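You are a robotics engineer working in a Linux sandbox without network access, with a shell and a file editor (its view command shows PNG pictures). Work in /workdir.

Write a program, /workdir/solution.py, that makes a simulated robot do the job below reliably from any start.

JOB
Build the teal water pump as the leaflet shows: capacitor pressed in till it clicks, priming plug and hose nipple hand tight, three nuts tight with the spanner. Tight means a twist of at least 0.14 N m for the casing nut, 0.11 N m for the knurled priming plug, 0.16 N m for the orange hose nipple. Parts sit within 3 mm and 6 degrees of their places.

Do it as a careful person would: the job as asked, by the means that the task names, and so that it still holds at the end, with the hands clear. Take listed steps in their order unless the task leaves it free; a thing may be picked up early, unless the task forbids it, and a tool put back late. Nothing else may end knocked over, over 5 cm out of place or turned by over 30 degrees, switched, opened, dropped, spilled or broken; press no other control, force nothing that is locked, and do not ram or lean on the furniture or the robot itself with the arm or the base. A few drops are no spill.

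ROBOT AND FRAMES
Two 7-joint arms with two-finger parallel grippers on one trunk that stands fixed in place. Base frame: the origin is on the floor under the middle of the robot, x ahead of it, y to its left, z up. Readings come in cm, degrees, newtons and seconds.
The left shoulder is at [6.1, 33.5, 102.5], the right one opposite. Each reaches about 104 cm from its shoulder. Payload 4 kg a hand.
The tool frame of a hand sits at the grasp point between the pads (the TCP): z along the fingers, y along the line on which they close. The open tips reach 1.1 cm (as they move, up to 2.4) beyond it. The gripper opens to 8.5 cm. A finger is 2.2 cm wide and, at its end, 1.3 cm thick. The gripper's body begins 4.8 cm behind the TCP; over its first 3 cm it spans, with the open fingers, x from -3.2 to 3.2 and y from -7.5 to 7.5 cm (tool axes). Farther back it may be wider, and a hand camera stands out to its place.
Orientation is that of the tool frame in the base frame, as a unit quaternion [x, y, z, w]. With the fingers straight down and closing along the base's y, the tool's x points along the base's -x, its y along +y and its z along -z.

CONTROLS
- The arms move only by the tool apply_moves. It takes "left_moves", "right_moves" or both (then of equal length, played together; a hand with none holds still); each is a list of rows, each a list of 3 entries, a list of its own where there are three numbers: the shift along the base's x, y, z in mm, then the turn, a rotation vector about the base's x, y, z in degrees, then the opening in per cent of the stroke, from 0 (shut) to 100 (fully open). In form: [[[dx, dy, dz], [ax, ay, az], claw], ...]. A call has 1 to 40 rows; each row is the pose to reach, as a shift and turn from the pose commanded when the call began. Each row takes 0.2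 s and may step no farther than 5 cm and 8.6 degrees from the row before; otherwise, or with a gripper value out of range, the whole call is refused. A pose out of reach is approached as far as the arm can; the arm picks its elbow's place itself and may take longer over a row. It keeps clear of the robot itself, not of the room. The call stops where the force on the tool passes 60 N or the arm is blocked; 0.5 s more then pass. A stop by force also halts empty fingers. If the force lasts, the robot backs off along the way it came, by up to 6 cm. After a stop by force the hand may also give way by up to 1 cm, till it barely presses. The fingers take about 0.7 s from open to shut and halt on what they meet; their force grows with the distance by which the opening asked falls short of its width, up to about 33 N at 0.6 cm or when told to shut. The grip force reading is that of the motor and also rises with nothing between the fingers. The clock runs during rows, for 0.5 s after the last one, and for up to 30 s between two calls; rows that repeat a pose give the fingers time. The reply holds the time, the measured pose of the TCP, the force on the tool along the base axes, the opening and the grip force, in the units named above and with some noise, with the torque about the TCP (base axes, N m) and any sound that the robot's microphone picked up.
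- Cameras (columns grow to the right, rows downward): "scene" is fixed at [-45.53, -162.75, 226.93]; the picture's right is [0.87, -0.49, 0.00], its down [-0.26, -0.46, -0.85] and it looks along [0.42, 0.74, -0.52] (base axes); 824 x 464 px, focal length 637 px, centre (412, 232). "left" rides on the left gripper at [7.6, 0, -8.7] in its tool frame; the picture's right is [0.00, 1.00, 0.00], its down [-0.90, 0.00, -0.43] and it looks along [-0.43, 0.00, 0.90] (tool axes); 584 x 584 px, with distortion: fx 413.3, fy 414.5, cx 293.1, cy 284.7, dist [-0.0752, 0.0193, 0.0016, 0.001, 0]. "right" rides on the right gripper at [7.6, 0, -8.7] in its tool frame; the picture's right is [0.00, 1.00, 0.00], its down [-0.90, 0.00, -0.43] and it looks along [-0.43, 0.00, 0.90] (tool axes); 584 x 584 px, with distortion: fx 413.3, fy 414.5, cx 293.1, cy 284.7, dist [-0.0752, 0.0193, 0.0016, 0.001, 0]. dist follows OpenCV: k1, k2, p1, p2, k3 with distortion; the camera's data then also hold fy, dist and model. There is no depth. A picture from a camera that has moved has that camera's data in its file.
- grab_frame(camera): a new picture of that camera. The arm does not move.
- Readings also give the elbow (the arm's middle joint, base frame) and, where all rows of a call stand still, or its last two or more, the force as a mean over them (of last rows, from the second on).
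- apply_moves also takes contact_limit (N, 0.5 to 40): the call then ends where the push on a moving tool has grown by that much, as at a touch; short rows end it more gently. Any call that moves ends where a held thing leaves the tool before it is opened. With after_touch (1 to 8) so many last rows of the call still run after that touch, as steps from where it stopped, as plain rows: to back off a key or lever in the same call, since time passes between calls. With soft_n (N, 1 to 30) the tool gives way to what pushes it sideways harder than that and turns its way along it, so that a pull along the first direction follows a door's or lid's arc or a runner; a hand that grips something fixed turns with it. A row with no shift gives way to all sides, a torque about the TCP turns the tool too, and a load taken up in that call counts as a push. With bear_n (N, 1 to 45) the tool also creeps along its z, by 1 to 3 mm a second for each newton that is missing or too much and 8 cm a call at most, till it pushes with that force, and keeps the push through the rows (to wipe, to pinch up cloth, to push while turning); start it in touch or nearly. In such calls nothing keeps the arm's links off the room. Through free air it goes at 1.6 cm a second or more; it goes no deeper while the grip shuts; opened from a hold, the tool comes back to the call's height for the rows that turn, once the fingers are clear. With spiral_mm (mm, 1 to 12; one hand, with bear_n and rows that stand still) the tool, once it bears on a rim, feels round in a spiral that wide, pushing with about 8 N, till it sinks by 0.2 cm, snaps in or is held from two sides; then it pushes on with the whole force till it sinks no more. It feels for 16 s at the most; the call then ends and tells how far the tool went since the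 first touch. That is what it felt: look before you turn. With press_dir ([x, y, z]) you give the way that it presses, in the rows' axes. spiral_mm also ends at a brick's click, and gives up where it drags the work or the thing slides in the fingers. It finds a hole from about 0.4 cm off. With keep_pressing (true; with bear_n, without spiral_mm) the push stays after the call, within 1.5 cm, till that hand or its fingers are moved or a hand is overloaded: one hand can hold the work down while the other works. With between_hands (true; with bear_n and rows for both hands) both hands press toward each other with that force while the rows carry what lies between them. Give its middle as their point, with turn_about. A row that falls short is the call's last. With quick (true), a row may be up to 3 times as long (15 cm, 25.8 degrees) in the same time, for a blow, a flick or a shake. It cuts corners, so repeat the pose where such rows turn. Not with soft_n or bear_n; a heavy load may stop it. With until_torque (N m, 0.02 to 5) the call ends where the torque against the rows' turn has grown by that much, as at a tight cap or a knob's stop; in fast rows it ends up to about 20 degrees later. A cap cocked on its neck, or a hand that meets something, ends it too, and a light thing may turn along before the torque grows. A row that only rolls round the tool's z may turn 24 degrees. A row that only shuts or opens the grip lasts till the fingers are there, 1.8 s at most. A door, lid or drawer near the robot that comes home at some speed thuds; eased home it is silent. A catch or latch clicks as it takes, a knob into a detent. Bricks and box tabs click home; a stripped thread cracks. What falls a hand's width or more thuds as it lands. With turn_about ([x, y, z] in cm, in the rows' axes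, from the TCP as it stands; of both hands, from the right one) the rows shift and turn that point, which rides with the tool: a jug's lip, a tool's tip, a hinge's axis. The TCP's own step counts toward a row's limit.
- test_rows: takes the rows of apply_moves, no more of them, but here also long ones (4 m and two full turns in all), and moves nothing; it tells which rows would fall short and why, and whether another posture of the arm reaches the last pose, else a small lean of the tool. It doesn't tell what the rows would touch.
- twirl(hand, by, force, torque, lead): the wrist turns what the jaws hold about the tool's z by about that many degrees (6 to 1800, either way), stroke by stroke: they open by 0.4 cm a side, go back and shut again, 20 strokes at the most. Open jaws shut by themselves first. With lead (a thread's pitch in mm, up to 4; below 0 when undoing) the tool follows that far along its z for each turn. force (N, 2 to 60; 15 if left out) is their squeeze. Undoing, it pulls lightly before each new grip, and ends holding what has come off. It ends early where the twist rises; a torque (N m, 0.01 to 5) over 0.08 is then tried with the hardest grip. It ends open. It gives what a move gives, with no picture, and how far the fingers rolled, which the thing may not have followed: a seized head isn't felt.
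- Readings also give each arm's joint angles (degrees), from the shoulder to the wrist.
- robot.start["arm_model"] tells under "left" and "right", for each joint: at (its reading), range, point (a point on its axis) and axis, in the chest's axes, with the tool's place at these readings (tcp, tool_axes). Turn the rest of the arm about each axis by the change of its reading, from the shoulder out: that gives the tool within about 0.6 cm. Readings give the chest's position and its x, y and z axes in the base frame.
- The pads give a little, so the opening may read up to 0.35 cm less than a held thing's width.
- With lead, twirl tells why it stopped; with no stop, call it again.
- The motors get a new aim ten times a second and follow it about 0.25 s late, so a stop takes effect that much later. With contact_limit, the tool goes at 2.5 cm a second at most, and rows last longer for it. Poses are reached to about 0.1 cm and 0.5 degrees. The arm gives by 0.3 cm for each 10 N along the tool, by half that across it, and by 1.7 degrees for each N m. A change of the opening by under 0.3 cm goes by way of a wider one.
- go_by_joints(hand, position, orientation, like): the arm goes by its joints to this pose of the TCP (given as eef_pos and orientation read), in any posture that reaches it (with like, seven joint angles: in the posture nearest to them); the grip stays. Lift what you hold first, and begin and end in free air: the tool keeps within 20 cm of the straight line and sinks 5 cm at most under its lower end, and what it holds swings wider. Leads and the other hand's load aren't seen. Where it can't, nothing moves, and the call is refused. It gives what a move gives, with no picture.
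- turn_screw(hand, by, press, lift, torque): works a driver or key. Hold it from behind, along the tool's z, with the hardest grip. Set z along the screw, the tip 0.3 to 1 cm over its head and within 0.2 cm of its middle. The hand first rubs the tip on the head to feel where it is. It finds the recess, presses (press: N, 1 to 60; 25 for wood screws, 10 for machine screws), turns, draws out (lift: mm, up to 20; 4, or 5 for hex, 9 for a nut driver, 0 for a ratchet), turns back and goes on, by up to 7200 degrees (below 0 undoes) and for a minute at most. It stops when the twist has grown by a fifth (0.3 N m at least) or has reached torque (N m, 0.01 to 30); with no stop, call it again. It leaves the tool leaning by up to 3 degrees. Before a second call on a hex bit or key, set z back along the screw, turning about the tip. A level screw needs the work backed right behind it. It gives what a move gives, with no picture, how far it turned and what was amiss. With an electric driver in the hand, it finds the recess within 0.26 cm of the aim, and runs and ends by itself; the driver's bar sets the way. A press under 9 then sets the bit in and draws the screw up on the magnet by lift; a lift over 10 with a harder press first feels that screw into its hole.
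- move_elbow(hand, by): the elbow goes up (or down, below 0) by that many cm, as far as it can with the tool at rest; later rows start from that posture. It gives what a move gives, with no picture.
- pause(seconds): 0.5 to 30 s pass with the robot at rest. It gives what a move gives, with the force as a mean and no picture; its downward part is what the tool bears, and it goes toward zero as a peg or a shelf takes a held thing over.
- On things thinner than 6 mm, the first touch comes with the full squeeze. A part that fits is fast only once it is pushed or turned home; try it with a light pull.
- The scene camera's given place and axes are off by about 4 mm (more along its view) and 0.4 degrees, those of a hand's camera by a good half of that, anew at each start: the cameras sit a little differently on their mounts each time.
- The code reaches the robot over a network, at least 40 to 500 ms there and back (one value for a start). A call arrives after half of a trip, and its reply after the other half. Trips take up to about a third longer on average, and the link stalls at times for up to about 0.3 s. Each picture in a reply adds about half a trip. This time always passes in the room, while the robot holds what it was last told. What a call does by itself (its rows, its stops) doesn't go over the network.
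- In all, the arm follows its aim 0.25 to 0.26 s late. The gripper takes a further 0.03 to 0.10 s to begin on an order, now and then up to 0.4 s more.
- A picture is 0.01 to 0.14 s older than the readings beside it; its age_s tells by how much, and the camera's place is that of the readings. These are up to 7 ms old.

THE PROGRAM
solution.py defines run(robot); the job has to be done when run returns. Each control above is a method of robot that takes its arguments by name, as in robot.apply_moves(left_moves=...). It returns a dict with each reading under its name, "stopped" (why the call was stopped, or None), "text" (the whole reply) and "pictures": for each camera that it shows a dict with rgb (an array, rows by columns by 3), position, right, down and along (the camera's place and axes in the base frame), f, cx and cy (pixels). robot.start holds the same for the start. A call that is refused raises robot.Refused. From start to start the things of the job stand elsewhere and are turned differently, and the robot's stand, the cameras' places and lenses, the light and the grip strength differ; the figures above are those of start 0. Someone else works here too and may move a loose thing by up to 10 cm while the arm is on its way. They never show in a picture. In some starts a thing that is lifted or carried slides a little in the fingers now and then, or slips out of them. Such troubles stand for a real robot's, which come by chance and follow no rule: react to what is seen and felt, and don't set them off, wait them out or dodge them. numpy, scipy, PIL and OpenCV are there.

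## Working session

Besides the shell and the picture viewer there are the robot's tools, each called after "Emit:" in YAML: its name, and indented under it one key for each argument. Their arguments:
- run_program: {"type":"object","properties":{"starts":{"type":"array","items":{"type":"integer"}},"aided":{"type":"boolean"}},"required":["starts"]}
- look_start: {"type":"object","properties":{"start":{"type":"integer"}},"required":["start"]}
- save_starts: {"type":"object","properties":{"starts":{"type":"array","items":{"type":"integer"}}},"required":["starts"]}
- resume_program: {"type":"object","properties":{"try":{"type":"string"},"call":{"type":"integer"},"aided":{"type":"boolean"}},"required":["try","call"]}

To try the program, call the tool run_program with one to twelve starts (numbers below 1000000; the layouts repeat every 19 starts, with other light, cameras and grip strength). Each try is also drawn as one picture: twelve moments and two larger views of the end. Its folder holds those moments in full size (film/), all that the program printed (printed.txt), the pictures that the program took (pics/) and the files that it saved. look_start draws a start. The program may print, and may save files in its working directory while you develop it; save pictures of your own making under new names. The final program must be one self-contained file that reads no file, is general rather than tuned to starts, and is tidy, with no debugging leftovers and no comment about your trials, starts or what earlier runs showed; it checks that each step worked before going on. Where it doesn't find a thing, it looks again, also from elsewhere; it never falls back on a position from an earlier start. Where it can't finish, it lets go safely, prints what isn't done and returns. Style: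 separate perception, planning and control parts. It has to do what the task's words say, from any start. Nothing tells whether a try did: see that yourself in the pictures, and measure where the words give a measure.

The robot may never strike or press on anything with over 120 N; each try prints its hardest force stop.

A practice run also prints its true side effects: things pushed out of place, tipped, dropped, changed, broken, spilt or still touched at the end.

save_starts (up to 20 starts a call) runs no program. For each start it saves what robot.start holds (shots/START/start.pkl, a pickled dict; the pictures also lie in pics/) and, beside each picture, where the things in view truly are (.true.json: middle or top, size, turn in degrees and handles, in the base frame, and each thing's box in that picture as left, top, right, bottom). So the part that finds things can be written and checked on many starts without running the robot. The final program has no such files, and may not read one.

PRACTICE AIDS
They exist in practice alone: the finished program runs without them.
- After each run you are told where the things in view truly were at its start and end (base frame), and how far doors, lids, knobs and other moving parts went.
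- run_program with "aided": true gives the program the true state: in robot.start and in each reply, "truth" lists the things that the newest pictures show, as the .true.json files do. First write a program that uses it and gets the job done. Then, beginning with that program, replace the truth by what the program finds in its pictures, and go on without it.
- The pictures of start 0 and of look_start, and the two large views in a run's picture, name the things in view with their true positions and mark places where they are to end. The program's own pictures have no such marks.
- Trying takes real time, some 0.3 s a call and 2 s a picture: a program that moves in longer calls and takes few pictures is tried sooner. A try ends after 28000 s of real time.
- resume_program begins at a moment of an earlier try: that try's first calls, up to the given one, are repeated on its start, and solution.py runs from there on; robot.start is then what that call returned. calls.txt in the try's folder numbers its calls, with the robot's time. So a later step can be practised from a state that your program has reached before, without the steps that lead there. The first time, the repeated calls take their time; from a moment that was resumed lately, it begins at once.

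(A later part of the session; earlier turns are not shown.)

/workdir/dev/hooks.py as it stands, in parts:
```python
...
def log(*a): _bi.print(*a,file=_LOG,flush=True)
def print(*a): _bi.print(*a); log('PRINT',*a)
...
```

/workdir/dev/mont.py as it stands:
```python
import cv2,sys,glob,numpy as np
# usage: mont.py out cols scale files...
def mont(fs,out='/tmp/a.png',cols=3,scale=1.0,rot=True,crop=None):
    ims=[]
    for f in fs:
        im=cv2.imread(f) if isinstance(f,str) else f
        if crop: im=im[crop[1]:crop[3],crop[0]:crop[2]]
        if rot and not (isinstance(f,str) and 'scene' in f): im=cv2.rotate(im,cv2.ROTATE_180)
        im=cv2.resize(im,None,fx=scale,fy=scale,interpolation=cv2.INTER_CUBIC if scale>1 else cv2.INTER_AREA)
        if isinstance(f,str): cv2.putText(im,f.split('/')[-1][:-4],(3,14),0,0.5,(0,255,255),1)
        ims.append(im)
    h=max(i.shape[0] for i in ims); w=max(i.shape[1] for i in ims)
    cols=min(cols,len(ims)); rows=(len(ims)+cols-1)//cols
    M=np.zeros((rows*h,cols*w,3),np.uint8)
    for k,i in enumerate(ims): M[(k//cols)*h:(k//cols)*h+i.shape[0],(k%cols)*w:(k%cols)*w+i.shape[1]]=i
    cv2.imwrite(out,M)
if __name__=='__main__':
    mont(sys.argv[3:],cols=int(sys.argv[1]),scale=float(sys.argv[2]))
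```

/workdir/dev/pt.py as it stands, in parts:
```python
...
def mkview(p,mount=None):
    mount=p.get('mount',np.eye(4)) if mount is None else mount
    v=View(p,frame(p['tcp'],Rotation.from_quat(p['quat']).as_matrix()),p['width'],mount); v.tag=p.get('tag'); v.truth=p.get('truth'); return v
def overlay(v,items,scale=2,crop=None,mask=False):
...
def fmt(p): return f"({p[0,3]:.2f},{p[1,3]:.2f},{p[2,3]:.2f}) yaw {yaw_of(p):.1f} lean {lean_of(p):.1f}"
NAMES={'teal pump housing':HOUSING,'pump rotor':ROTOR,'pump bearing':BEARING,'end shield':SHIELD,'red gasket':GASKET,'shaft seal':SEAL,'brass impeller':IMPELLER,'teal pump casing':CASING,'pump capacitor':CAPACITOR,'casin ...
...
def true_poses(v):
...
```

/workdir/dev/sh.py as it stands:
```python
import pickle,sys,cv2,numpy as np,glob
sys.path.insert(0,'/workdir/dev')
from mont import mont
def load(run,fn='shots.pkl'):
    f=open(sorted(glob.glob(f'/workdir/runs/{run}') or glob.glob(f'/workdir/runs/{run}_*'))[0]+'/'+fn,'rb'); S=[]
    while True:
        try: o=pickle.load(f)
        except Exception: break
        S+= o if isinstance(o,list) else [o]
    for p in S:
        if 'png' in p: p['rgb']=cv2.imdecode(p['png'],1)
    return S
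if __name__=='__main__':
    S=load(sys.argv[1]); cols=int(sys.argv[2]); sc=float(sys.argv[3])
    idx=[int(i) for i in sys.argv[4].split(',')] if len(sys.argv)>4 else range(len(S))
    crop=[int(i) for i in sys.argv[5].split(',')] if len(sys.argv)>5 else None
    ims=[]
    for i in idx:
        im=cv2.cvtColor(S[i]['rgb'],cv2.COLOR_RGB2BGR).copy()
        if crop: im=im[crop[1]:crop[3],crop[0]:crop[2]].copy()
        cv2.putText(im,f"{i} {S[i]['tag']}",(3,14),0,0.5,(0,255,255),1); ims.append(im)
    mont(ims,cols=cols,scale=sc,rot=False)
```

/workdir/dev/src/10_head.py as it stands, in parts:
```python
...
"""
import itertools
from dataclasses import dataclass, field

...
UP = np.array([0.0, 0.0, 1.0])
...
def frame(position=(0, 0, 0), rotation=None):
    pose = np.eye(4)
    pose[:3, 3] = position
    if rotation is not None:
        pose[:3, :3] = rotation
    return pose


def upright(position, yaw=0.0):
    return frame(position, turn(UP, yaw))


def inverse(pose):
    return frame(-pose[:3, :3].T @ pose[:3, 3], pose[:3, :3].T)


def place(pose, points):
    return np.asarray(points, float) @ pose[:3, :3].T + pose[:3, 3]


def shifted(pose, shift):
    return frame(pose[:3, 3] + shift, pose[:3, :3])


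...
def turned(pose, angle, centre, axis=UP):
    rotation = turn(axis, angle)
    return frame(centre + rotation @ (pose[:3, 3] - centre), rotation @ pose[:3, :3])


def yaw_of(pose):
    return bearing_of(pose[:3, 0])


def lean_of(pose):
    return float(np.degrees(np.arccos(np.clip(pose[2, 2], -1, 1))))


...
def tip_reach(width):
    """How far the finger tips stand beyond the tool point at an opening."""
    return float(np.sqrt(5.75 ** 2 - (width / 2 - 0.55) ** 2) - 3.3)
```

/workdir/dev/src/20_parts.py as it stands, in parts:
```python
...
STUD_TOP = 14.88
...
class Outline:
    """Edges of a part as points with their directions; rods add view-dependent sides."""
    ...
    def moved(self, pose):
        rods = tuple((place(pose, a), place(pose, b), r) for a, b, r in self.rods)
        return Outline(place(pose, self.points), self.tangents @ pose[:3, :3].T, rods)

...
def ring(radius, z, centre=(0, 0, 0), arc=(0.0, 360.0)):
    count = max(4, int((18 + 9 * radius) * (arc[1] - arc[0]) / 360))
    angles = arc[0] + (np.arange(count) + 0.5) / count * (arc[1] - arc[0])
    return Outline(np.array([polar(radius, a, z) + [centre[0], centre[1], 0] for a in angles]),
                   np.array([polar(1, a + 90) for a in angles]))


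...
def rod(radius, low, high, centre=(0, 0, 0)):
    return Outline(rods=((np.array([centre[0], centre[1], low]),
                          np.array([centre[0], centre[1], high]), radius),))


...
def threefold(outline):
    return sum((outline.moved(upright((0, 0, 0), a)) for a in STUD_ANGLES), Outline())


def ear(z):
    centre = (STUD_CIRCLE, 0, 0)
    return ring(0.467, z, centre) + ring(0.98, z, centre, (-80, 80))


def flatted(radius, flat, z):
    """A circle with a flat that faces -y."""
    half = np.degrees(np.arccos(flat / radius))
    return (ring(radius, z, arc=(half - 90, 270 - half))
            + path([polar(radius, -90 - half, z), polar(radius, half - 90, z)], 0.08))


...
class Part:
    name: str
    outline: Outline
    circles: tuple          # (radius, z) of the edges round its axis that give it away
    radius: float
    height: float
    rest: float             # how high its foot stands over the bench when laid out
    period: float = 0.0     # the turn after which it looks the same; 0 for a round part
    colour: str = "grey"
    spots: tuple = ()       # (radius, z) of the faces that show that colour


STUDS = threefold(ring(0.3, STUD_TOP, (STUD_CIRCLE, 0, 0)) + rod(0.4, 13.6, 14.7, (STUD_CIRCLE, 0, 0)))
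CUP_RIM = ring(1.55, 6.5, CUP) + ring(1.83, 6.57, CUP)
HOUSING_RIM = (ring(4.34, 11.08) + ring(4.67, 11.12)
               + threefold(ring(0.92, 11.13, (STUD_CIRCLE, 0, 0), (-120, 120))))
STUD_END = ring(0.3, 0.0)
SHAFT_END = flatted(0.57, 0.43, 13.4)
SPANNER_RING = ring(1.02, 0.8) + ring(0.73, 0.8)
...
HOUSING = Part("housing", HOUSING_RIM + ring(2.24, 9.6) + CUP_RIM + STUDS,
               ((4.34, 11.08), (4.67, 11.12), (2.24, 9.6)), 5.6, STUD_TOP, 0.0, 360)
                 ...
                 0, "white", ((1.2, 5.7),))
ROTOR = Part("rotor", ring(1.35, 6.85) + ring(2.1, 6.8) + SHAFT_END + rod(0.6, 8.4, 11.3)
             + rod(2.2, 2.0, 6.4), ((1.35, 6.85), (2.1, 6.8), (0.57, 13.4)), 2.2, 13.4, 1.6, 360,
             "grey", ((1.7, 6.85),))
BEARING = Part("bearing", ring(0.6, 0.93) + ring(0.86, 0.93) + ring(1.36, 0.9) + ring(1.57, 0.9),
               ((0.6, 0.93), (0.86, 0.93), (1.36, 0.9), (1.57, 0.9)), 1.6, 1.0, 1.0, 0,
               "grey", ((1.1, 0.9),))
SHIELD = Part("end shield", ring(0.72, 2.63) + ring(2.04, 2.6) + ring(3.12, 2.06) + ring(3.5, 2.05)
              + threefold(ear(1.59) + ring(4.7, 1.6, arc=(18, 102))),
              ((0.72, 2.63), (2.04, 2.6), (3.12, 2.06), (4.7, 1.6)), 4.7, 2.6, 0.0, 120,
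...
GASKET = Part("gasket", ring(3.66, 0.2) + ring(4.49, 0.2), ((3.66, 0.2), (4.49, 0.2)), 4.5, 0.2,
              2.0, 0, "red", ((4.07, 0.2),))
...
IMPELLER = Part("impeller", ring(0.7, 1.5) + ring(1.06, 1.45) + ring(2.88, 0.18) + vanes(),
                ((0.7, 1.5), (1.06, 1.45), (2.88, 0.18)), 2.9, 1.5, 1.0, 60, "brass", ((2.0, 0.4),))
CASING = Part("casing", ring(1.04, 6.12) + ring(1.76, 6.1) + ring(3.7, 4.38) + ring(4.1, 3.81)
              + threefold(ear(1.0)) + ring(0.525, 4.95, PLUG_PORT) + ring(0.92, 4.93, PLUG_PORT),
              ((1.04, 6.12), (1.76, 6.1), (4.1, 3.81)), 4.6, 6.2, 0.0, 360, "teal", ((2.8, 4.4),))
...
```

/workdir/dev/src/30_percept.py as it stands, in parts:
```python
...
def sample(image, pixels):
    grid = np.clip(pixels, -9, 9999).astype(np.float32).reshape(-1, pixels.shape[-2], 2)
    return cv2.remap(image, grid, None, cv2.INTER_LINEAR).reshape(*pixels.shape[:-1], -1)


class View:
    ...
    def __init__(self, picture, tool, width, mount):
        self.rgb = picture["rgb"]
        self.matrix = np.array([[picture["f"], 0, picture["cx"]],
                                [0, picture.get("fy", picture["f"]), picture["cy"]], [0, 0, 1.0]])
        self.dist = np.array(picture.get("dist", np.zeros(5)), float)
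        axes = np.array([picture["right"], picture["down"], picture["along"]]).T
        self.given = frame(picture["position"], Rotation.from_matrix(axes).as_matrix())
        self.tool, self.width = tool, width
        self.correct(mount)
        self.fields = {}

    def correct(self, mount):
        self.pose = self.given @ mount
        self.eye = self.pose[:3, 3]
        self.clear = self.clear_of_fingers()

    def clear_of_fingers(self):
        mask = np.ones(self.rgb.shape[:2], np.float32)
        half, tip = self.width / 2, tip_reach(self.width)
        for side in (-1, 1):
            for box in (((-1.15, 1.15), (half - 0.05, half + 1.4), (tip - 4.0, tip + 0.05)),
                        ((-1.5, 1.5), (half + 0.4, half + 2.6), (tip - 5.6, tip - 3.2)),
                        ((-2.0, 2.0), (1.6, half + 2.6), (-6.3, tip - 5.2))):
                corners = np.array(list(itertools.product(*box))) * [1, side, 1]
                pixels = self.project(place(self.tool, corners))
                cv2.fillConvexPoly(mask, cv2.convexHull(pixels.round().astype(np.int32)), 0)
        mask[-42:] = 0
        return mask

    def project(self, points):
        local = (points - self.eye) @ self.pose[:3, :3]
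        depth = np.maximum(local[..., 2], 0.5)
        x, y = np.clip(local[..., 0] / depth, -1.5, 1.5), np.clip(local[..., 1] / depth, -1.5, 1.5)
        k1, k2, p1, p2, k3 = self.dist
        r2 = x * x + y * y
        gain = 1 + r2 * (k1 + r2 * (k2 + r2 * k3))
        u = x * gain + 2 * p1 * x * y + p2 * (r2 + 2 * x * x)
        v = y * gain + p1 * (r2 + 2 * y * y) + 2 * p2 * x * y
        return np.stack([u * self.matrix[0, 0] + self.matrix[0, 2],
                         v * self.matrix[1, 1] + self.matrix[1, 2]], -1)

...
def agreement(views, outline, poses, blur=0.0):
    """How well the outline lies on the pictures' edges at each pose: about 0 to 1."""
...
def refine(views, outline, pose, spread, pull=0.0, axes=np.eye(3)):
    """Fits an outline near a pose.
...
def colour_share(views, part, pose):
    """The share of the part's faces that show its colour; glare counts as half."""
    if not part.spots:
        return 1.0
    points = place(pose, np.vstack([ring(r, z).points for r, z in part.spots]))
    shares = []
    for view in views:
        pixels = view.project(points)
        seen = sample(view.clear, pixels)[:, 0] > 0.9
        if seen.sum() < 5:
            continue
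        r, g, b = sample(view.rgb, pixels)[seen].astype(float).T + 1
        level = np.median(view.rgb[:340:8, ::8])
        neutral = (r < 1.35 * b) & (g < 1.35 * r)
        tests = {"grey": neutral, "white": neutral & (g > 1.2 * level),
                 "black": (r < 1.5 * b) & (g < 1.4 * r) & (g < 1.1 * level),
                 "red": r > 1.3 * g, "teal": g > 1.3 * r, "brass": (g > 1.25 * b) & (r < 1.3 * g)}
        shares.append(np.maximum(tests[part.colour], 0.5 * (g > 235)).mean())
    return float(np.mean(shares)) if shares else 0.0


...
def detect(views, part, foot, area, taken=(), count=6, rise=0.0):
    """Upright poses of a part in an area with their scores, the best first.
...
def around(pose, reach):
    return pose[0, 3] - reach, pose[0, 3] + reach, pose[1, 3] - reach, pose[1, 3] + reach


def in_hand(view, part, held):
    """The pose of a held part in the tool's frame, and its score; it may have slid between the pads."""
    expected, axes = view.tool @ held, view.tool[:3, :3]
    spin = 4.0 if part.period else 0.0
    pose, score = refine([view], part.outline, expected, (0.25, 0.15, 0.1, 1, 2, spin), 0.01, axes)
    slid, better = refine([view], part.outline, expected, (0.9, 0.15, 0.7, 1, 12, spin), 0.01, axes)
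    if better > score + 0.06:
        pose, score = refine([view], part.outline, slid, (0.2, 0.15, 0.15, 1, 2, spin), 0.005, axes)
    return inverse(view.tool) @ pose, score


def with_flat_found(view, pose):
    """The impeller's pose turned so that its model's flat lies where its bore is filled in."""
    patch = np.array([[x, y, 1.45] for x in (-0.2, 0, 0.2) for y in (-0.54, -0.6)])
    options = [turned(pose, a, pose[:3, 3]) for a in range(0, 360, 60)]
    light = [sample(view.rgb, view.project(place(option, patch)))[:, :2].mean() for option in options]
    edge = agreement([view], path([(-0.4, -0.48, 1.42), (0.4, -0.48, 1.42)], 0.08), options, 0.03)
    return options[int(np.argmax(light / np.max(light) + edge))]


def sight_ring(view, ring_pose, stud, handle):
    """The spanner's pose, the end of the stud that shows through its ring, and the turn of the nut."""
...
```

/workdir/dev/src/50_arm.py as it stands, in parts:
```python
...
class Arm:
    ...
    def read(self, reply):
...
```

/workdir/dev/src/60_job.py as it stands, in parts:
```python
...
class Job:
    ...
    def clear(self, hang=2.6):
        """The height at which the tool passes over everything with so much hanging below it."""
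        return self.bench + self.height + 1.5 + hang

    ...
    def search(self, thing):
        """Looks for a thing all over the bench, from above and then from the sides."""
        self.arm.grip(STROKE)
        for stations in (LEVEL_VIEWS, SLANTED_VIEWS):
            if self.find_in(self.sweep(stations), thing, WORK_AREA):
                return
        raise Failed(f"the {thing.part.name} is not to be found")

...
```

View /tmp/a.png

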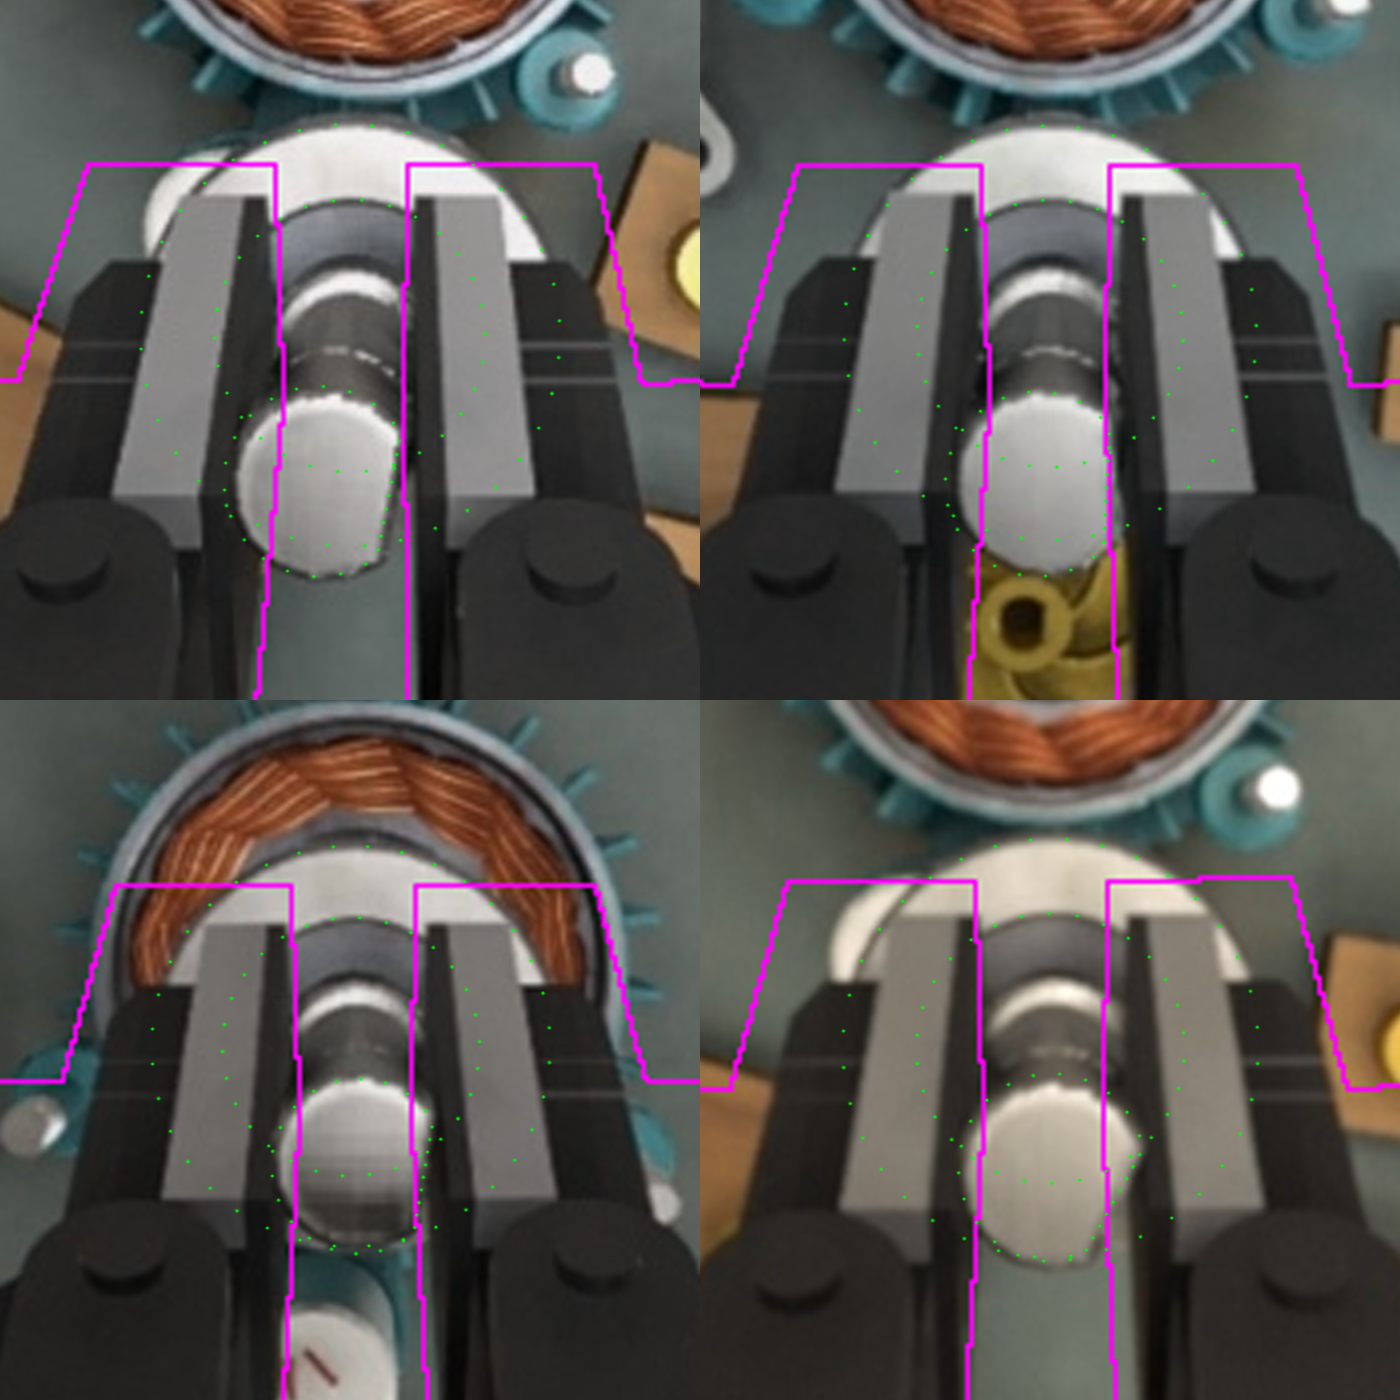

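```bash
cd /workdir; cat > dev/ed.py <<'E'
H='dev/src/10_head.py'; M='dev/src/20_parts.py'; V='dev/src/30_percept.py'; P='dev/src/40_plan.py'; A='dev/src/50_arm.py'; J='dev/src/60_job.py'
def sub(fn,a,b,n=1):
    s=open(fn).read(); assert s.count(a)>=1,(fn,a)
    if n: assert s.count(a)==n,(fn,a,s.count(a))
    open(fn,'w').write(s.replace(a,b))
def block(fn,start,end,new):
    """replace from the line holding start up to (not including) end"""
    s=open(fn).read(); assert s.count(start)==1,(start,s.count(start)); i=s.index(start); j=s.index(end,i+len(start)) if end else len(s)
    open(fn,'w').write(s[:i]+new+s[j:])
E
python3 - <<'E'
exec(open('dev/ed.py').read())
sub(H,"import itertools\n","import copy\nimport itertools\n")
s=open(H).read().rstrip('\n')+'''


def finger_boxes(width):
    """Boxes in the tool's frame that hold the fingers and their links, as ranges of x, y and z."""
    half, tip = width / 2, tip_reach(width)
    boxes = np.array([[(-1.15, 1.15), (half - 0.05, half + 1.4), (tip - 4.0, tip + 0.05)],
                      [(-1.5, 1.5), (half + 0.4, half + 2.6), (tip - 5.6, tip - 3.2)],
                      [(-2.0, 2.0), (1.6, half + 2.6), (-6.3, tip - 5.2)]])
    return np.vstack([boxes, boxes * [[1], [-1], [1]]])


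def box_points(box, count=2):
    return np.array(list(itertools.product(*(np.linspace(*span, count) for span in box))))


'''
open(H,'w').write(s)

# ---- parts
sub(M,"STUD_END =","SHIELD_RIM = threefold(ear(1.59) + ring(4.7, 1.6, arc=(18, 102))) + ring(3.5, 2.05)\nSTUD_END =")
sub(M,"""ring(3.12, 2.06) + ring(3.5, 2.05)
              + threefold(ear(1.59) + ring(4.7, 1.6, arc=(18, 102))),""","ring(3.12, 2.06) + SHIELD_RIM,")
sub(M,"""    spots: tuple = ()       # (radius, z) of the faces that show that colour
""","""    spots: tuple = ()       # (radius, z) of the faces that show that colour


def crowned(part, height, below=Outline()):
    \"\"\"The pump as it looks from above with a part uppermost.\"\"\"
    return Part("pump", STUDS + below + part.outline.moved(frame(UP * height)),
                tuple((r, z + height) for r, z in part.circles), HOUSING.radius, STUD_TOP, 0.0, 120,
                part.colour, tuple((r, z + height) for r, z in part.spots))
""")

# ---- perception
block(V,"    def clear_of_fingers(self):","    def project(self",'''    def clear_of_fingers(self):
        mask = np.ones(self.rgb.shape[:2], np.float32)
        for box in finger_boxes(self.width):
            self.paint(mask, place(self.tool, box_points(box)), 0)
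        mask[-42:] = 0
        return mask

    def paint(self, mask, points, value):
        cv2.fillConvexPoly(mask, cv2.convexHull(self.project(points).round().astype(np.int32)), value)

    def masked(self, points, clear):
        """The same view with the patch round some points hidden or uncovered."""
        view = copy.copy(self)
        view.clear, view.fields = self.clear.copy(), {}
        view.paint(view.clear, points, float(clear))
        return view

    def cast(self):
        """The picture's colour cast, from the grey fingers."""
        fingers = self.rgb[cv2.erode(1 - self.clear, np.ones((15, 15))) > 0][::7].astype(float) + 1
        return np.median(fingers / fingers[:, 1:2], axis=0)

''')
sub(V,"""        self.correct(mount)
        self.fields = {}
""","""        self.correct(mount)
        self.fields = {}
        self.white = self.cast()
""")
sub(V,"r, g, b = sample(view.rgb, pixels)[seen].astype(float).T + 1","r, g, b = ((sample(view.rgb, pixels)[seen] + 1.0) / view.white).T")
sub(V,'"brass": (g > 1.25 * b) & (r < 1.3 * g)}','"brass": (g > 1.25 * b) & (r / g < 1.12 + 0.12 * g / b)}')
sub(V,"""    spin = 4.0 if part.period else 0.0
    pose, score = refine([view], part.outline, expected, (0.25""","""    spin = 4.0 if part.period else 0.0
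    if part is ROTOR:
        view = view.masked(place(expected, ring(0.85, part.height).points), clear=True)
    pose, score = refine([view], part.outline, expected, (0.25""")
sub(V,"def with_flat_found",'''def past(view, part, held):
    """The view without what a held part covers."""
    points = part.outline.points
    return view if part is GASKET else view.masked(place(view.tool @ held, np.r_[points, points * [1, 1, 0]]), False)


def with_flat_found''')
E
python3 - <<'E'
exec(open('/workdir/dev/pt.py').read())
import os; os.chdir('/workdir')
for run,i in [(f'024_start{s}',i) for s in (0,1,2,3,4,7) for i in (15,16)]:
    v=mkview(load(run)[i]); 
    P=[P for p,P in true_poses(v) if p is ROTOR][0]; out=[]
    for d in (frame(),frame((0,0,0.6)),frame((0.5,0,0)),turned(frame(),6,UP*11,(0,1,0)),turned(frame((0,0,.4)),-8,UP*11,(0,1,0))):
        h,s=in_hand(v,ROTOR,inverse(v.tool)@P@d); Q=v.tool@h; out.append(f"{np.round((Q-P)[:3,3],2)} {s:.2f}")
    print(run,*out)
PG=crowned(GASKET,12.4,SHIELD_RIM.moved(frame(UP*10.8)))
for run,idx in (('024_start0',(41,42,43,44,45,46,47,48,51)),('024_start4',(44,47,48,52,56))):
    S=load(run)
    for i in idx:
        v=mkview(S[i]); T=dict((p.name,P) for p,P in true_poses(v)); H=T['housing']
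        if 'casing' in T and T['casing'][2,3]>85: v=past(v,CASING,inverse(v.tool)@T['casing'])
        Q,s=refine([v],PG.outline,H,(.4,.4,0,0,0,3)); f=detect([v],PG,74.0,around(H,13),count=3)
        print(run,i,fmt(H),'|',fmt(Q),round(s,2),'|',[(fmt(p),round(s,2)) for p,s in f[:2]])
S=load('024_start7')
for i in (38,40,47):
    v=mkview(S[i]); print([(fmt(p),round(s,2)) for p,s in detect([v],IMPELLER,75.09,(45,68,20,42))])
E
```

```text
024_start0 [ 0.12  0.07 -0.79] 0.55 [-0.11  0.08  0.58] 0.33 [ 0.13  0.06 -0.78] 0.55 [-1.4  -0.42 -0.11] 0.38 [ 1.62  0.3  -0.46] 0.41
024_start0 [-0.12  0.07 -0.13] 0.46 [-0.27  0.15  0.62] 0.30 [2.15 0.5  0.51] 0.41 [-1.59 -0.34 -0.12] 0.40 [2.79 0.68 0.84] 0.41
024_start1 [ 0.05 -0.   -0.1 ] 0.47 [-2.06 -0.42 -0.4 ] 0.51 [ 0.11 -0.01 -0.24] 0.47 [-1.41 -0.35 -0.15] 0.49 [-0.77  0.23  0.84] 0.29
024_start1 [ 0.08  0.1  -0.03] 0.45 [-0.01  0.07  0.63] 0.39 [ 0.17  0.01 -0.6 ] 0.53 [-1.39 -0.22 -0.13] 0.43 [3.61 0.03 1.39] 0.41
024_start2 [ 0.07 -0.05 -0.65] 0.52 [-0.22  0.09  0.55] 0.28 [ 0.07 -0.06 -0.61] 0.51 [-1.49 -0.32 -0.14] 0.38 [1.41 0.23 0.51] 0.23
024_start2 [-0.04 -0.06 -0.18] 0.39 [1.92 0.56 0.41] 0.41 [0.9  0.24 0.18] 0.22 [-1.53 -0.44 -0.43] 0.44 [1.89 0.48 0.67] 0.27
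024_start3 [ 0.06  0.03 -0.44] 0.56 [ 0.04  0.08 -0.31] 0.54 [ 0.05  0.07 -0.29] 0.58 [-1.47  0.13 -0.12] 0.50 [1.53 0.1  0.61] 0.23
024_start3 [-0.02  0.12 -0.08] 0.45 [-0.11  0.05  0.58] 0.37 [ 0.03  0.04 -0.48] 0.54 [ 0.03 -0.08 -0.49] 0.54 [1.96 0.08 0.7 ] 0.32
024_start4 [ 0.1   0.   -0.69] 0.56 [-0.02 -0.11  0.51] 0.34 [ 0.11  0.03 -0.76] 0.56 [-1.42 -0.25 -0.77] 0.51 [1.48 0.42 0.5 ] 0.26
024_start4 [ 0.03 -0.04 -0.15] 0.44 [-0.14 -0.19  0.53] 0.34 [ 2.1   0.8  -0.37] 0.38 [-1.45 -0.24 -0.14] 0.37 [ 2.14  0.79 -0.52] 0.45
024_start7 [ 0.11 -0.01 -0.58] 0.58 [-1.32 -0.64 -0.52] 0.52 [ 0.12 -0.17 -0.22] 0.50 [-1.36 -0.19 -0.66] 0.51 [1.   0.13 0.68] 0.31
024_start7 [ 0.07 -0.12 -0.11] 0.48 [2.41 0.98 0.31] 0.45 [ 0.89 -0.09  0.14] 0.22 [-1.36 -0.25 -0.15] 0.45 [1.96 0.21 0.15] 0.40
024_start0 41 (73.60,30.20,74.00) yaw 0.0 lean 0.0 | (73.60,30.18,74.00) yaw -0.1 lean 0.0 0.51 | [('(73.60,30.18,74.00) yaw -0.1 lean 0.0', 0.51), ('(62.06,31.67,74.00) yaw -25.2 lean 0.0', 0.08)]
024_start0 42 (73.60,30.20,74.00) yaw 0.0 lean 0.0 | (73.62,30.19,74.00) yaw 0.1 lean 0.0 0.41 | []
024_start0 43 (74.22,31.50,74.00) yaw -28.0 lean 0.0 | (74.13,31.48,74.00) yaw -28.2 lean 0.0 0.59 | [('(74.13,31.48,74.00) yaw -28.2 lean 0.0', 0.59)]
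024_start0 44 (74.22,31.50,74.00) yaw -28.0 lean 0.0 | (74.13,31.47,74.00) yaw -28.3 lean 0.0 0.6 | [('(74.13,31.47,74.00) yaw -28.3 lean 0.0', 0.6), ('(62.02,41.19,74.00) yaw 55.6 lean 0.0', 0.13)]
024_start0 45 (74.22,31.50,74.00) yaw -28.0 lean 0.0 | (74.12,31.51,74.00) yaw -28.2 lean 0.0 0.58 | [('(74.12,31.51,74.00) yaw -28.2 lean 0.0', 0.58)]
024_start0 46 (74.22,31.50,74.00) yaw -28.0 lean 0.0 | (74.15,31.50,74.00) yaw -27.9 lean 0.0 0.43 | [('(74.15,31.50,74.00) yaw -27.9 lean 0.0', 0.43)]
024_start0 47 (70.65,36.80,74.00) yaw -60.0 lean 0.0 | (70.61,36.84,74.00) yaw -60.3 lean 0.0 0.58 | [('(70.61,36.84,74.00) yaw 59.7 lean 0.0', 0.58), ('(63.81,32.44,74.00) yaw 28.8 lean 0.0', 0.09)]
024_start0 48 (70.65,36.80,74.00) yaw -60.0 lean 0.0 | (70.60,36.83,74.00) yaw -60.3 lean 0.0 0.59 | [('(70.60,36.83,74.00) yaw -60.3 lean 0.0', 0.59), ('(61.02,42.61,74.00) yaw -6.3 lean 0.0', 0.1)]
024_start0 51 (70.65,36.80,74.00) yaw -60.0 lean 0.0 | (70.60,36.84,74.00) yaw -60.3 lean 0.0 0.59 | [('(70.60,36.84,74.00) yaw 59.7 lean 0.0', 0.58)]
024_start4 44 (74.40,31.65,74.00) yaw -30.0 lean 0.0 | (74.25,31.67,74.00) yaw -29.7 lean 0.0 0.55 | [('(74.25,31.67,74.00) yaw -29.7 lean 0.0', 0.55)]
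024_start4 47 (74.40,31.65,74.00) yaw -30.0 lean 0.0 | (74.22,31.61,74.00) yaw -29.3 lean 0.0 0.41 | [('(74.22,31.61,74.00) yaw -29.3 lean 0.0', 0.41)]
024_start4 48 (70.78,35.86,74.00) yaw -63.0 lean 0.0 | (70.63,35.88,74.00) yaw -63.5 lean 0.0 0.56 | [('(70.63,35.88,74.00) yaw 56.5 lean 0.0', 0.56), ('(62.69,34.00,74.00) yaw 19.4 lean 0.0', 0.06)]
024_start4 52 (70.78,35.86,74.00) yaw -63.0 lean 0.0 | (70.63,35.89,74.00) yaw -63.6 lean 0.0 0.53 | [('(70.63,35.90,74.00) yaw 56.4 lean 0.0', 0.53), ('(69.87,26.58,74.00) yaw -2.8 lean 0.0', 0.09)]
024_start4 56 (70.78,35.86,74.00) yaw -63.0 lean 0.0 | (70.63,35.89,74.00) yaw -63.6 lean 0.0 0.52 | [('(70.62,35.89,74.00) yaw 56.4 lean 0.0', 0.53), ('(69.85,26.71,74.00) yaw -1.5 lean 0.0', 0.08)]
[('(56.66,30.25,75.09) yaw -1.7 lean 0.0', 0.64), ('(54.37,33.89,75.09) yaw -0.4 lean 0.0', 0.05)]
[('(56.69,30.25,75.09) yaw 0.3 lean 0.0', 0.43)]
[('(56.66,30.23,75.09) yaw 0.4 lean 0.0', 0.43), ('(53.83,28.19,75.09) yaw 15.6 lean 0.0', 0.03)]
```

```bash
cd /workdir; python3 - <<'E'
exec(open('/workdir/dev/pt.py').read())
import re
V=[]
for s in (0,1,2,3,4,7):
    S=load(f'024_start{s}')
    for i in (14,15,16,17):
        v=mkview(S[i]); T=[P for p,P in true_poses(v) if p is ROTOR]
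        if not T: print('no',s,i); continue
        P=T[0]
        if i in (15,16): v=v.masked(place(P,ring(0.85,13.4).points),True)
        Q,sc=refine([v],ROTOR.outline,P,(.12,.12,0,.5,.5,3)); V.append((i,v,Q))
for sel in ((14,),(15,16),(17,)):
    for z,rs in ((13.4,np.arange(.46,.66,.02)),(6.85,np.arange(1.2,1.55,.03)),(6.8,np.arange(1.95,2.32,.03)),(8.2,np.arange(.55,1.0,.03))):
        sc=[np.mean([agreement([v],ring(r,z,arc=(-45,225) if z>13 else (-50,50)),Q)[0] for i,v,Q in V if i in sel]) for r in rs]
        print(sel,z,' '.join(f"{r:.2f}:{s:.2f}" for r,s in zip(rs,sc)))
ims=[overlay(v,[(ROTOR.outline,Q)],scale=4,crop=600) for i,v,Q in V[:8] if i in (14,17)]
mont(ims,cols=2,scale=1,rot=False)
E
```

```text
(14,) 13.4 0.46:0.07 0.48:0.10 0.50:0.19 0.52:0.32 0.54:0.46 0.56:0.53 0.58:0.48 0.60:0.35 0.62:0.21 0.64:0.11
(14,) 6.85 1.20:0.03 1.23:0.04 1.26:0.10 1.29:0.25 1.32:0.54 1.35:0.83 1.38:0.91 1.41:0.72 1.44:0.41 1.47:0.17 1.50:0.05 1.53:0.01
(14,) 6.8 1.95:0.06 1.98:0.18 2.01:0.43 2.04:0.72 2.07:0.88 2.10:0.85 2.13:0.58 2.16:0.30 2.19:0.14 2.22:0.07 2.25:0.07 2.28:0.08 2.31:0.10
(14,) 8.2 0.55:0.68 0.58:0.82 0.61:0.63 0.64:0.31 0.67:0.15 0.70:0.22 0.73:0.54 0.76:0.79 0.79:0.76 0.82:0.51 0.85:0.23 0.88:0.12 0.91:0.13 0.94:0.12 0.97:0.05
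(15, 16) 13.4 0.46:0.28 0.48:0.27 0.50:0.31 0.52:0.43 0.54:0.53 0.56:0.53 0.58:0.40 0.60:0.22 0.62:0.11 0.64:0.06
(15, 16) 6.85 1.20:0.02 1.23:0.09 1.26:0.11 1.29:0.09 1.32:0.27 1.35:0.71 1.38:0.81 1.41:0.47 1.44:0.14 1.47:0.03 1.50:0.01 1.53:0.01
(15, 16) 6.8 1.95:0.01 1.98:0.07 2.01:0.29 2.04:0.66 2.07:0.91 2.10:0.78 2.13:0.43 2.16:0.20 2.19:0.17 2.22:0.21 2.25:0.20 2.28:0.17 2.31:0.16
(15, 16) 8.2 0.55:0.55 0.58:0.77 0.61:0.53 0.64:0.18 0.67:0.11 0.70:0.35 0.73:0.63 0.76:0.75 0.79:0.63 0.82:0.34 0.85:0.13 0.88:0.17 0.91:0.34 0.94:0.36 0.97:0.24
(17,) 13.4 0.46:0.30 0.48:0.37 0.50:0.43 0.52:0.50 0.54:0.56 0.56:0.60 0.58:0.55 0.60:0.44 0.62:0.28 0.64:0.15
(17,) 6.85 1.20:0.28 1.23:0.30 1.26:0.20 1.29:0.12 1.32:0.28 1.35:0.64 1.38:0.89 1.41:0.81 1.44:0.51 1.47:0.22 1.50:0.07 1.53:0.01
(17,) 6.8 1.95:0.06 1.98:0.16 2.01:0.37 2.04:0.66 2.07:0.89 2.10:0.92 2.13:0.71 2.16:0.41 2.19:0.18 2.22:0.06 2.25:0.03 2.28:0.05 2.31:0.11
(17,) 8.2 0.55:0.05 0.58:0.10 0.61:0.20 0.64:0.34 0.67:0.49 0.70:0.56 0.73:0.54 0.76:0.44 0.79:0.34 0.82:0.24 0.85:0.16 0.88:0.07 0.91:0.02 0.94:0.01 0.97:0.02
```

View /tmp/a.png

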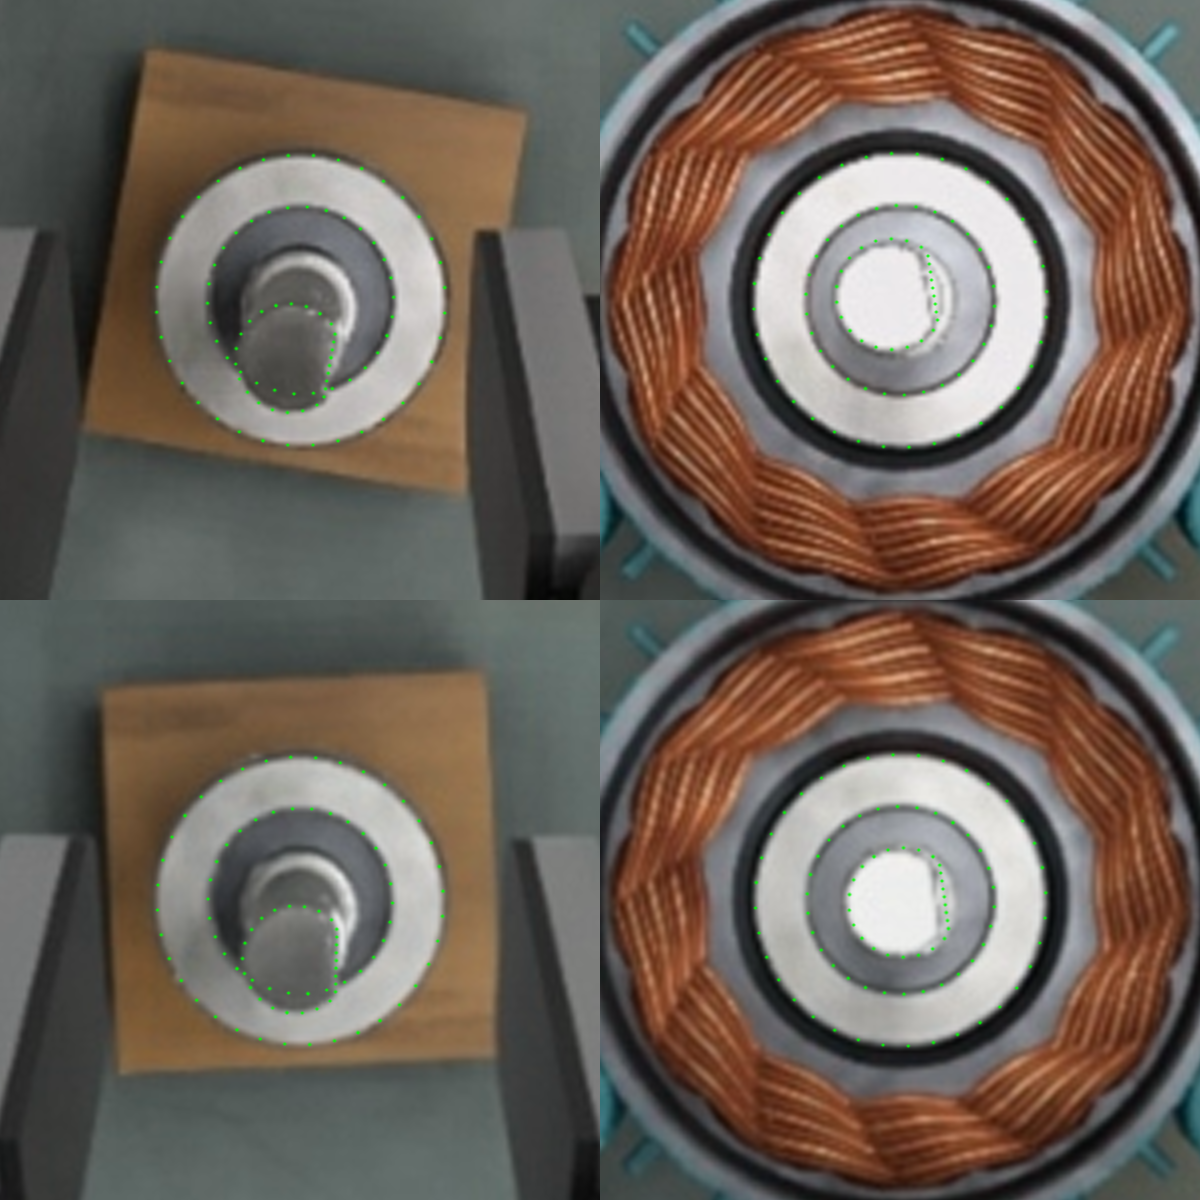

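```bash
cd /workdir; python3 - <<'E'
exec(open('dev/ed.py').read())
sub(M,"flatted(0.57, 0.43, 13.4)","flatted(0.555, 0.42, 13.4)")
block(M,'ROTOR = Part(','BEARING = Part','''ROTOR = Part("rotor", ring(1.37, 6.85) + ring(2.08, 6.8) + ring(0.77, 8.2) + ring(0.58, 8.2) + SHAFT_END
             + rod(0.6, 8.4, 11.3) + rod(2.2, 2.0, 6.4), ((1.37, 6.85), (2.08, 6.8), (0.555, 13.4)),
             2.2, 13.4, 1.6, 360, "grey", ((1.7, 6.85),))
''')
block(V,"def in_hand(","def past(",'''def in_hand(view, part, held):
    """The pose of a held part in the tool's frame, and its score; it may have slid between the pads."""
    expected, axes = view.tool @ held, view.tool[:3, :3]
    if part is ROTOR:
        view = view.masked(place(expected, ring(0.9, part.height).points), clear=True)
    spread = (0.15, 0.15, 0.12, 1, 1.5, 4.0 if part.period else 0.0)
    pose, score = refine([view], part.outline, expected, spread, 0.01, axes)
    pads = place(view.tool, [0, 0, tip_reach(view.width) - 0.8])
    slides = np.array(list(itertools.product(np.arange(-1.2, 1.21, 0.1), np.arange(-0.6, 1.21, 0.2))))
    options = np.array([turned(pose, pitch, pads, axes[:, 1]) for pitch in np.arange(-18, 19, 2.0)])
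    options = np.repeat(options[None], len(slides), 0)
    options[..., :3, 3] += (slides @ axes[:, ::2].T)[:, None]
    options = options.reshape(-1, 4, 4)
    for index in np.argsort(-agreement([view], part.outline, options, 0.05))[:3]:
        slid, better = refine([view], part.outline, options[index], spread, 0.005, axes)
        if better > score + 0.06:
            pose, score = slid, better - 0.05
    return inverse(view.tool) @ pose, score


''')
E
cat > /tmp/t.py <<'E'
exec(open('/workdir/dev/pt.py').read())
import re,collections
rng=np.random.default_rng(1); res=collections.defaultdict(list); t0=time.time(); n=0
for s in (0,3,7):
    run=f'024_start{s}'; S=load(run); L=open(f'runs/{run}/log.txt').read().split('\n'); k=None
    for l in L:
        m=re.match(r'#\d+ picture (\d+)',l)
        if m: k=int(m[1])
        if 'in_hand' in l:
            v=mkview(S[k]); name=re.search(r'in_hand (.*?) \(',l)[1]; T=[P for p,P in true_poses(v) if p.name==name]
            if not T: continue
            part=[p for p in NAMES.values() if p.name==name][0]; P=T[0]
            if not part.period: P=upright(P[:3,3],yaw_of(v.tool)+(90 if part is GASKET else 0))
            h,s0=in_hand(v,part,inverse(v.tool)@P); R=v.tool@h; out=[f"{np.round((R-P)[:3,3],2)} {s0:.2f}"]
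            pads=place(v.tool,[0,0,1.5])
            for j in range(3):
                D=shifted(turned(R,rng.uniform(-10,10),pads,v.tool[:3,1]),v.tool[:3,:3]@[rng.uniform(-.7,.7),0,rng.uniform(-.7,.2)])
                h,s1=in_hand(v,part,inverse(v.tool)@D); Q=v.tool@h; n+=1; out.append(f"{np.round((Q-R)[:3,3],2)} l{lean_of(inverse(R)@Q):.1f} {s1:.2f}")
            print(name,*out,sep=' | ')
print((time.time()-t0)/n*.75)
E
python3 /tmp/t.py | sort
```

```text
0.6023741841316224
bearing | [-0.07 -0.06  0.06] 0.57 | [0.12 0.01 0.15] l1.6 0.52 | [-0.03 -0.   -0.04] l0.7 0.52 | [-0.01 -0.   -0.01] l0.2 0.52
bearing | [-0.08 -0.01  0.05] 0.51 | [ 0.06 -0.    0.07] l0.7 0.46 | [-0.11 -0.   -0.09] l6.8 0.45 | [-0.05  0.   -0.08] l0.4 0.48
bearing | [-0.09 -0.13  0.07] 0.55 | [-0.1  -0.   -0.09] l6.2 0.51 | [-0.14 -0.01 -0.13] l6.8 0.51 | [0.13 0.   0.14] l2.4 0.50
capacitor | [ 0.01 -0.17 -0.01] 0.68 | [-2.04  0.01  0.27] l21.4 0.65 | [-1.63  0.01  0.01] l16.6 0.64 | [-0.83  0.05 -0.16] l8.2 0.63
capacitor | [ 0.04 -0.08 -0.02] 0.79 | [-0.29 -0.03 -0.08] l2.8 0.74 | [-2.01  0.06  0.25] l21.1 0.67 | [-0.64 -0.03 -0.14] l6.2 0.72
capacitor | [ 0.06 -0.09 -0.07] 0.78 | [-0.76 -0.08 -0.15] l7.5 0.72 | [ 0.11 -0.07  0.03] l1.2 0.47 | [ 0.91 -0.03  0.48] l8.5 0.41
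capacitor | [-0.   -0.16  0.03] 0.72 | [-1.1  -0.08 -0.12] l11.0 0.71 | [-2.31 -0.05  0.55] l24.8 0.72 | [-1.15 -0.07 -0.11] l11.5 0.71
capacitor | [-0.01 -0.07 -0.02] 0.71 | [-0.31  0.01 -0.1 ] l3.0 0.66 | [-0.87 -0.04 -0.14] l8.6 0.72 | [-1.45  0.03 -0.06] l14.7 0.69
capacitor | [-0.09 -0.11 -0.03] 0.69 | [-1.06  0.02 -0.11] l10.6 0.67 | [-0.7  -0.06 -0.15] l6.9 0.67 | [-1.1  -0.06 -0.12] l11.0 0.67
casing | [-0.22  0.04  0.02] 0.61 | [-0. -0.  0.] l0.1 0.56 | [ 0.  0. -0.] l0.0 0.56 | [-0.   -0.    0.01] l0.0 0.56
casing | [-0.23  0.07  0.06] 0.60 | [ 0.   -0.    0.03] l0.1 0.57 | [ 0.   -0.01  0.03] l0.1 0.57 | [-0.   -0.    0.03] l0.1 0.57
casing | [-0.28  0.1   0.07] 0.55 | [-0.   -0.07  0.06] l1.1 0.43 | [-0.02 -0.    0.04] l0.1 0.52 | [-0.01 -0.    0.03] l0.0 0.52
casing | [-0.29  0.14  0.  ] 0.55 | [-0.01  0.    0.02] l0.1 0.52 | [-0.05  0.04  0.25] l0.8 0.44 | [-0.02  0.01  0.09] l0.2 0.54
end shield | [-0.04 -0.08  0.13] 0.58 | [ 0.03 -0.    0.04] l0.3 0.55 | [ 0.02 -0.    0.04] l0.3 0.55 | [0.03 0.   0.05] l0.4 0.55
end shield | [-0.1  -0.08  0.14] 0.59 | [0.02 0.01 0.02] l0.3 0.54 | [0.   0.   0.01] l0.1 0.54 | [ 0.01 -0.    0.01] l0.1 0.54
end shield | [0.   0.05 0.09] 0.58 | [0.01 0.   0.02] l0.2 0.58 | [0.01 0.01 0.02] l0.2 0.53 | [0.01 0.   0.01] l0.1 0.53
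gasket | [-0.03 -0.08  0.09] 0.69 | [-0.02 -0.02  0.05] l0.5 0.64 | [-0. -0.  0.] l0.1 0.64 | [-0.01 -0.01  0.01] l0.1 0.65
gasket | [-0.06  0.03  0.04] 0.68 | [-0.01 -0.01  0.01] l0.3 0.63 | [-0.   -0.01  0.03] l0.3 0.63 | [-0.    0.   -0.01] l0.2 0.63
gasket | [0.03 0.   0.06] 0.67 | [ 0.  0. -0.] l0.1 0.62 | [-0. -0. -0.] l0.1 0.62 | [-0. -0.  0.] l0.1 0.62
impeller | [-0.06 -0.05  0.18] 0.48 | [ 0.18 -0.03  0.23] l0.7 0.45 | [ 0.08 -0.01  0.11] l0.2 0.44 | [ 0.17 -0.02  0.22] l0.6 0.45
impeller | [0.05 0.01 0.07] 0.50 | [0.03 0.   0.04] l0.2 0.45 | [0.01 0.   0.01] l0.1 0.45 | [0.03 0.   0.03] l0.2 0.45
rotor | [ 0.   -0.04 -0.12] 0.39 | [ 0.05 -0.   -0.22] l0.5 0.38 | [ 0.06 -0.   -0.28] l0.5 0.36 | [ 0.05  0.04 -0.29] l0.6 0.42
rotor | [ 0.01 -0.02 -0.06] 0.39 | [-0.09  0.06  0.34] l0.8 0.35 | [-2.37 -0.23  0.04] l10.1 0.34 | [-2.38 -0.31  0.32] l10.5 0.33
rotor | [ 0.03 -0.11 -0.03] 0.37 | [-2.44 -0.56  0.06] l10.7 0.34 | [ 0.07 -0.01 -0.33] l0.6 0.43 | [-1.76 -0.73 -0.4 ] l7.7 0.33
rotor | [ 0.09 -0.25 -0.04] 0.40 | [ 0.24  0.06 -0.83] l2.1 0.37 | [ 0.    0.02 -0.05] l0.1 0.38 | [ 0.03  0.02 -0.14] l0.3 0.39
rotor | [-0.03 -0.07 -0.  ] 0.35 | [ 0.02  0.07 -0.23] l0.4 0.34 | [-1.39 -0.44  0.06] l6.2 0.34 | [-0.06  0.02  0.27] l0.5 0.33
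rotor | [-0.14  0.01  0.  ] 0.42 | [ 0.04  0.01 -0.43] l0.6 0.34 | [ 0.14  0.07 -0.65] l1.6 0.38 | [-0.01 -0.    0.06] l0.1 0.37
shaft seal | [ 0.02 -0.01  0.07] 0.52 | [ 0.38 -0.01  0.42] l3.9 0.48 | [-0.14  0.   -0.1 ] l3.4 0.47 | [ 0.38 -0.01  0.42] l4.0 0.42
shaft seal | [-0.02 -0.05  0.04] 0.51 | [ 0.21 -0.01  0.24] l1.7 0.50 | [-0.19 -0.   -0.18] l3.0 0.50 | [-0.43 -0.   -0.45] l5.3 0.42
shaft seal | [-0.03 -0.08  0.03] 0.48 | [ 0.31 -0.02  0.38] l2.0 0.42 | [ 0.23 -0.02  0.27] l1.3 0.43 | [ 0.15 -0.01  0.19] l0.4 0.44
```

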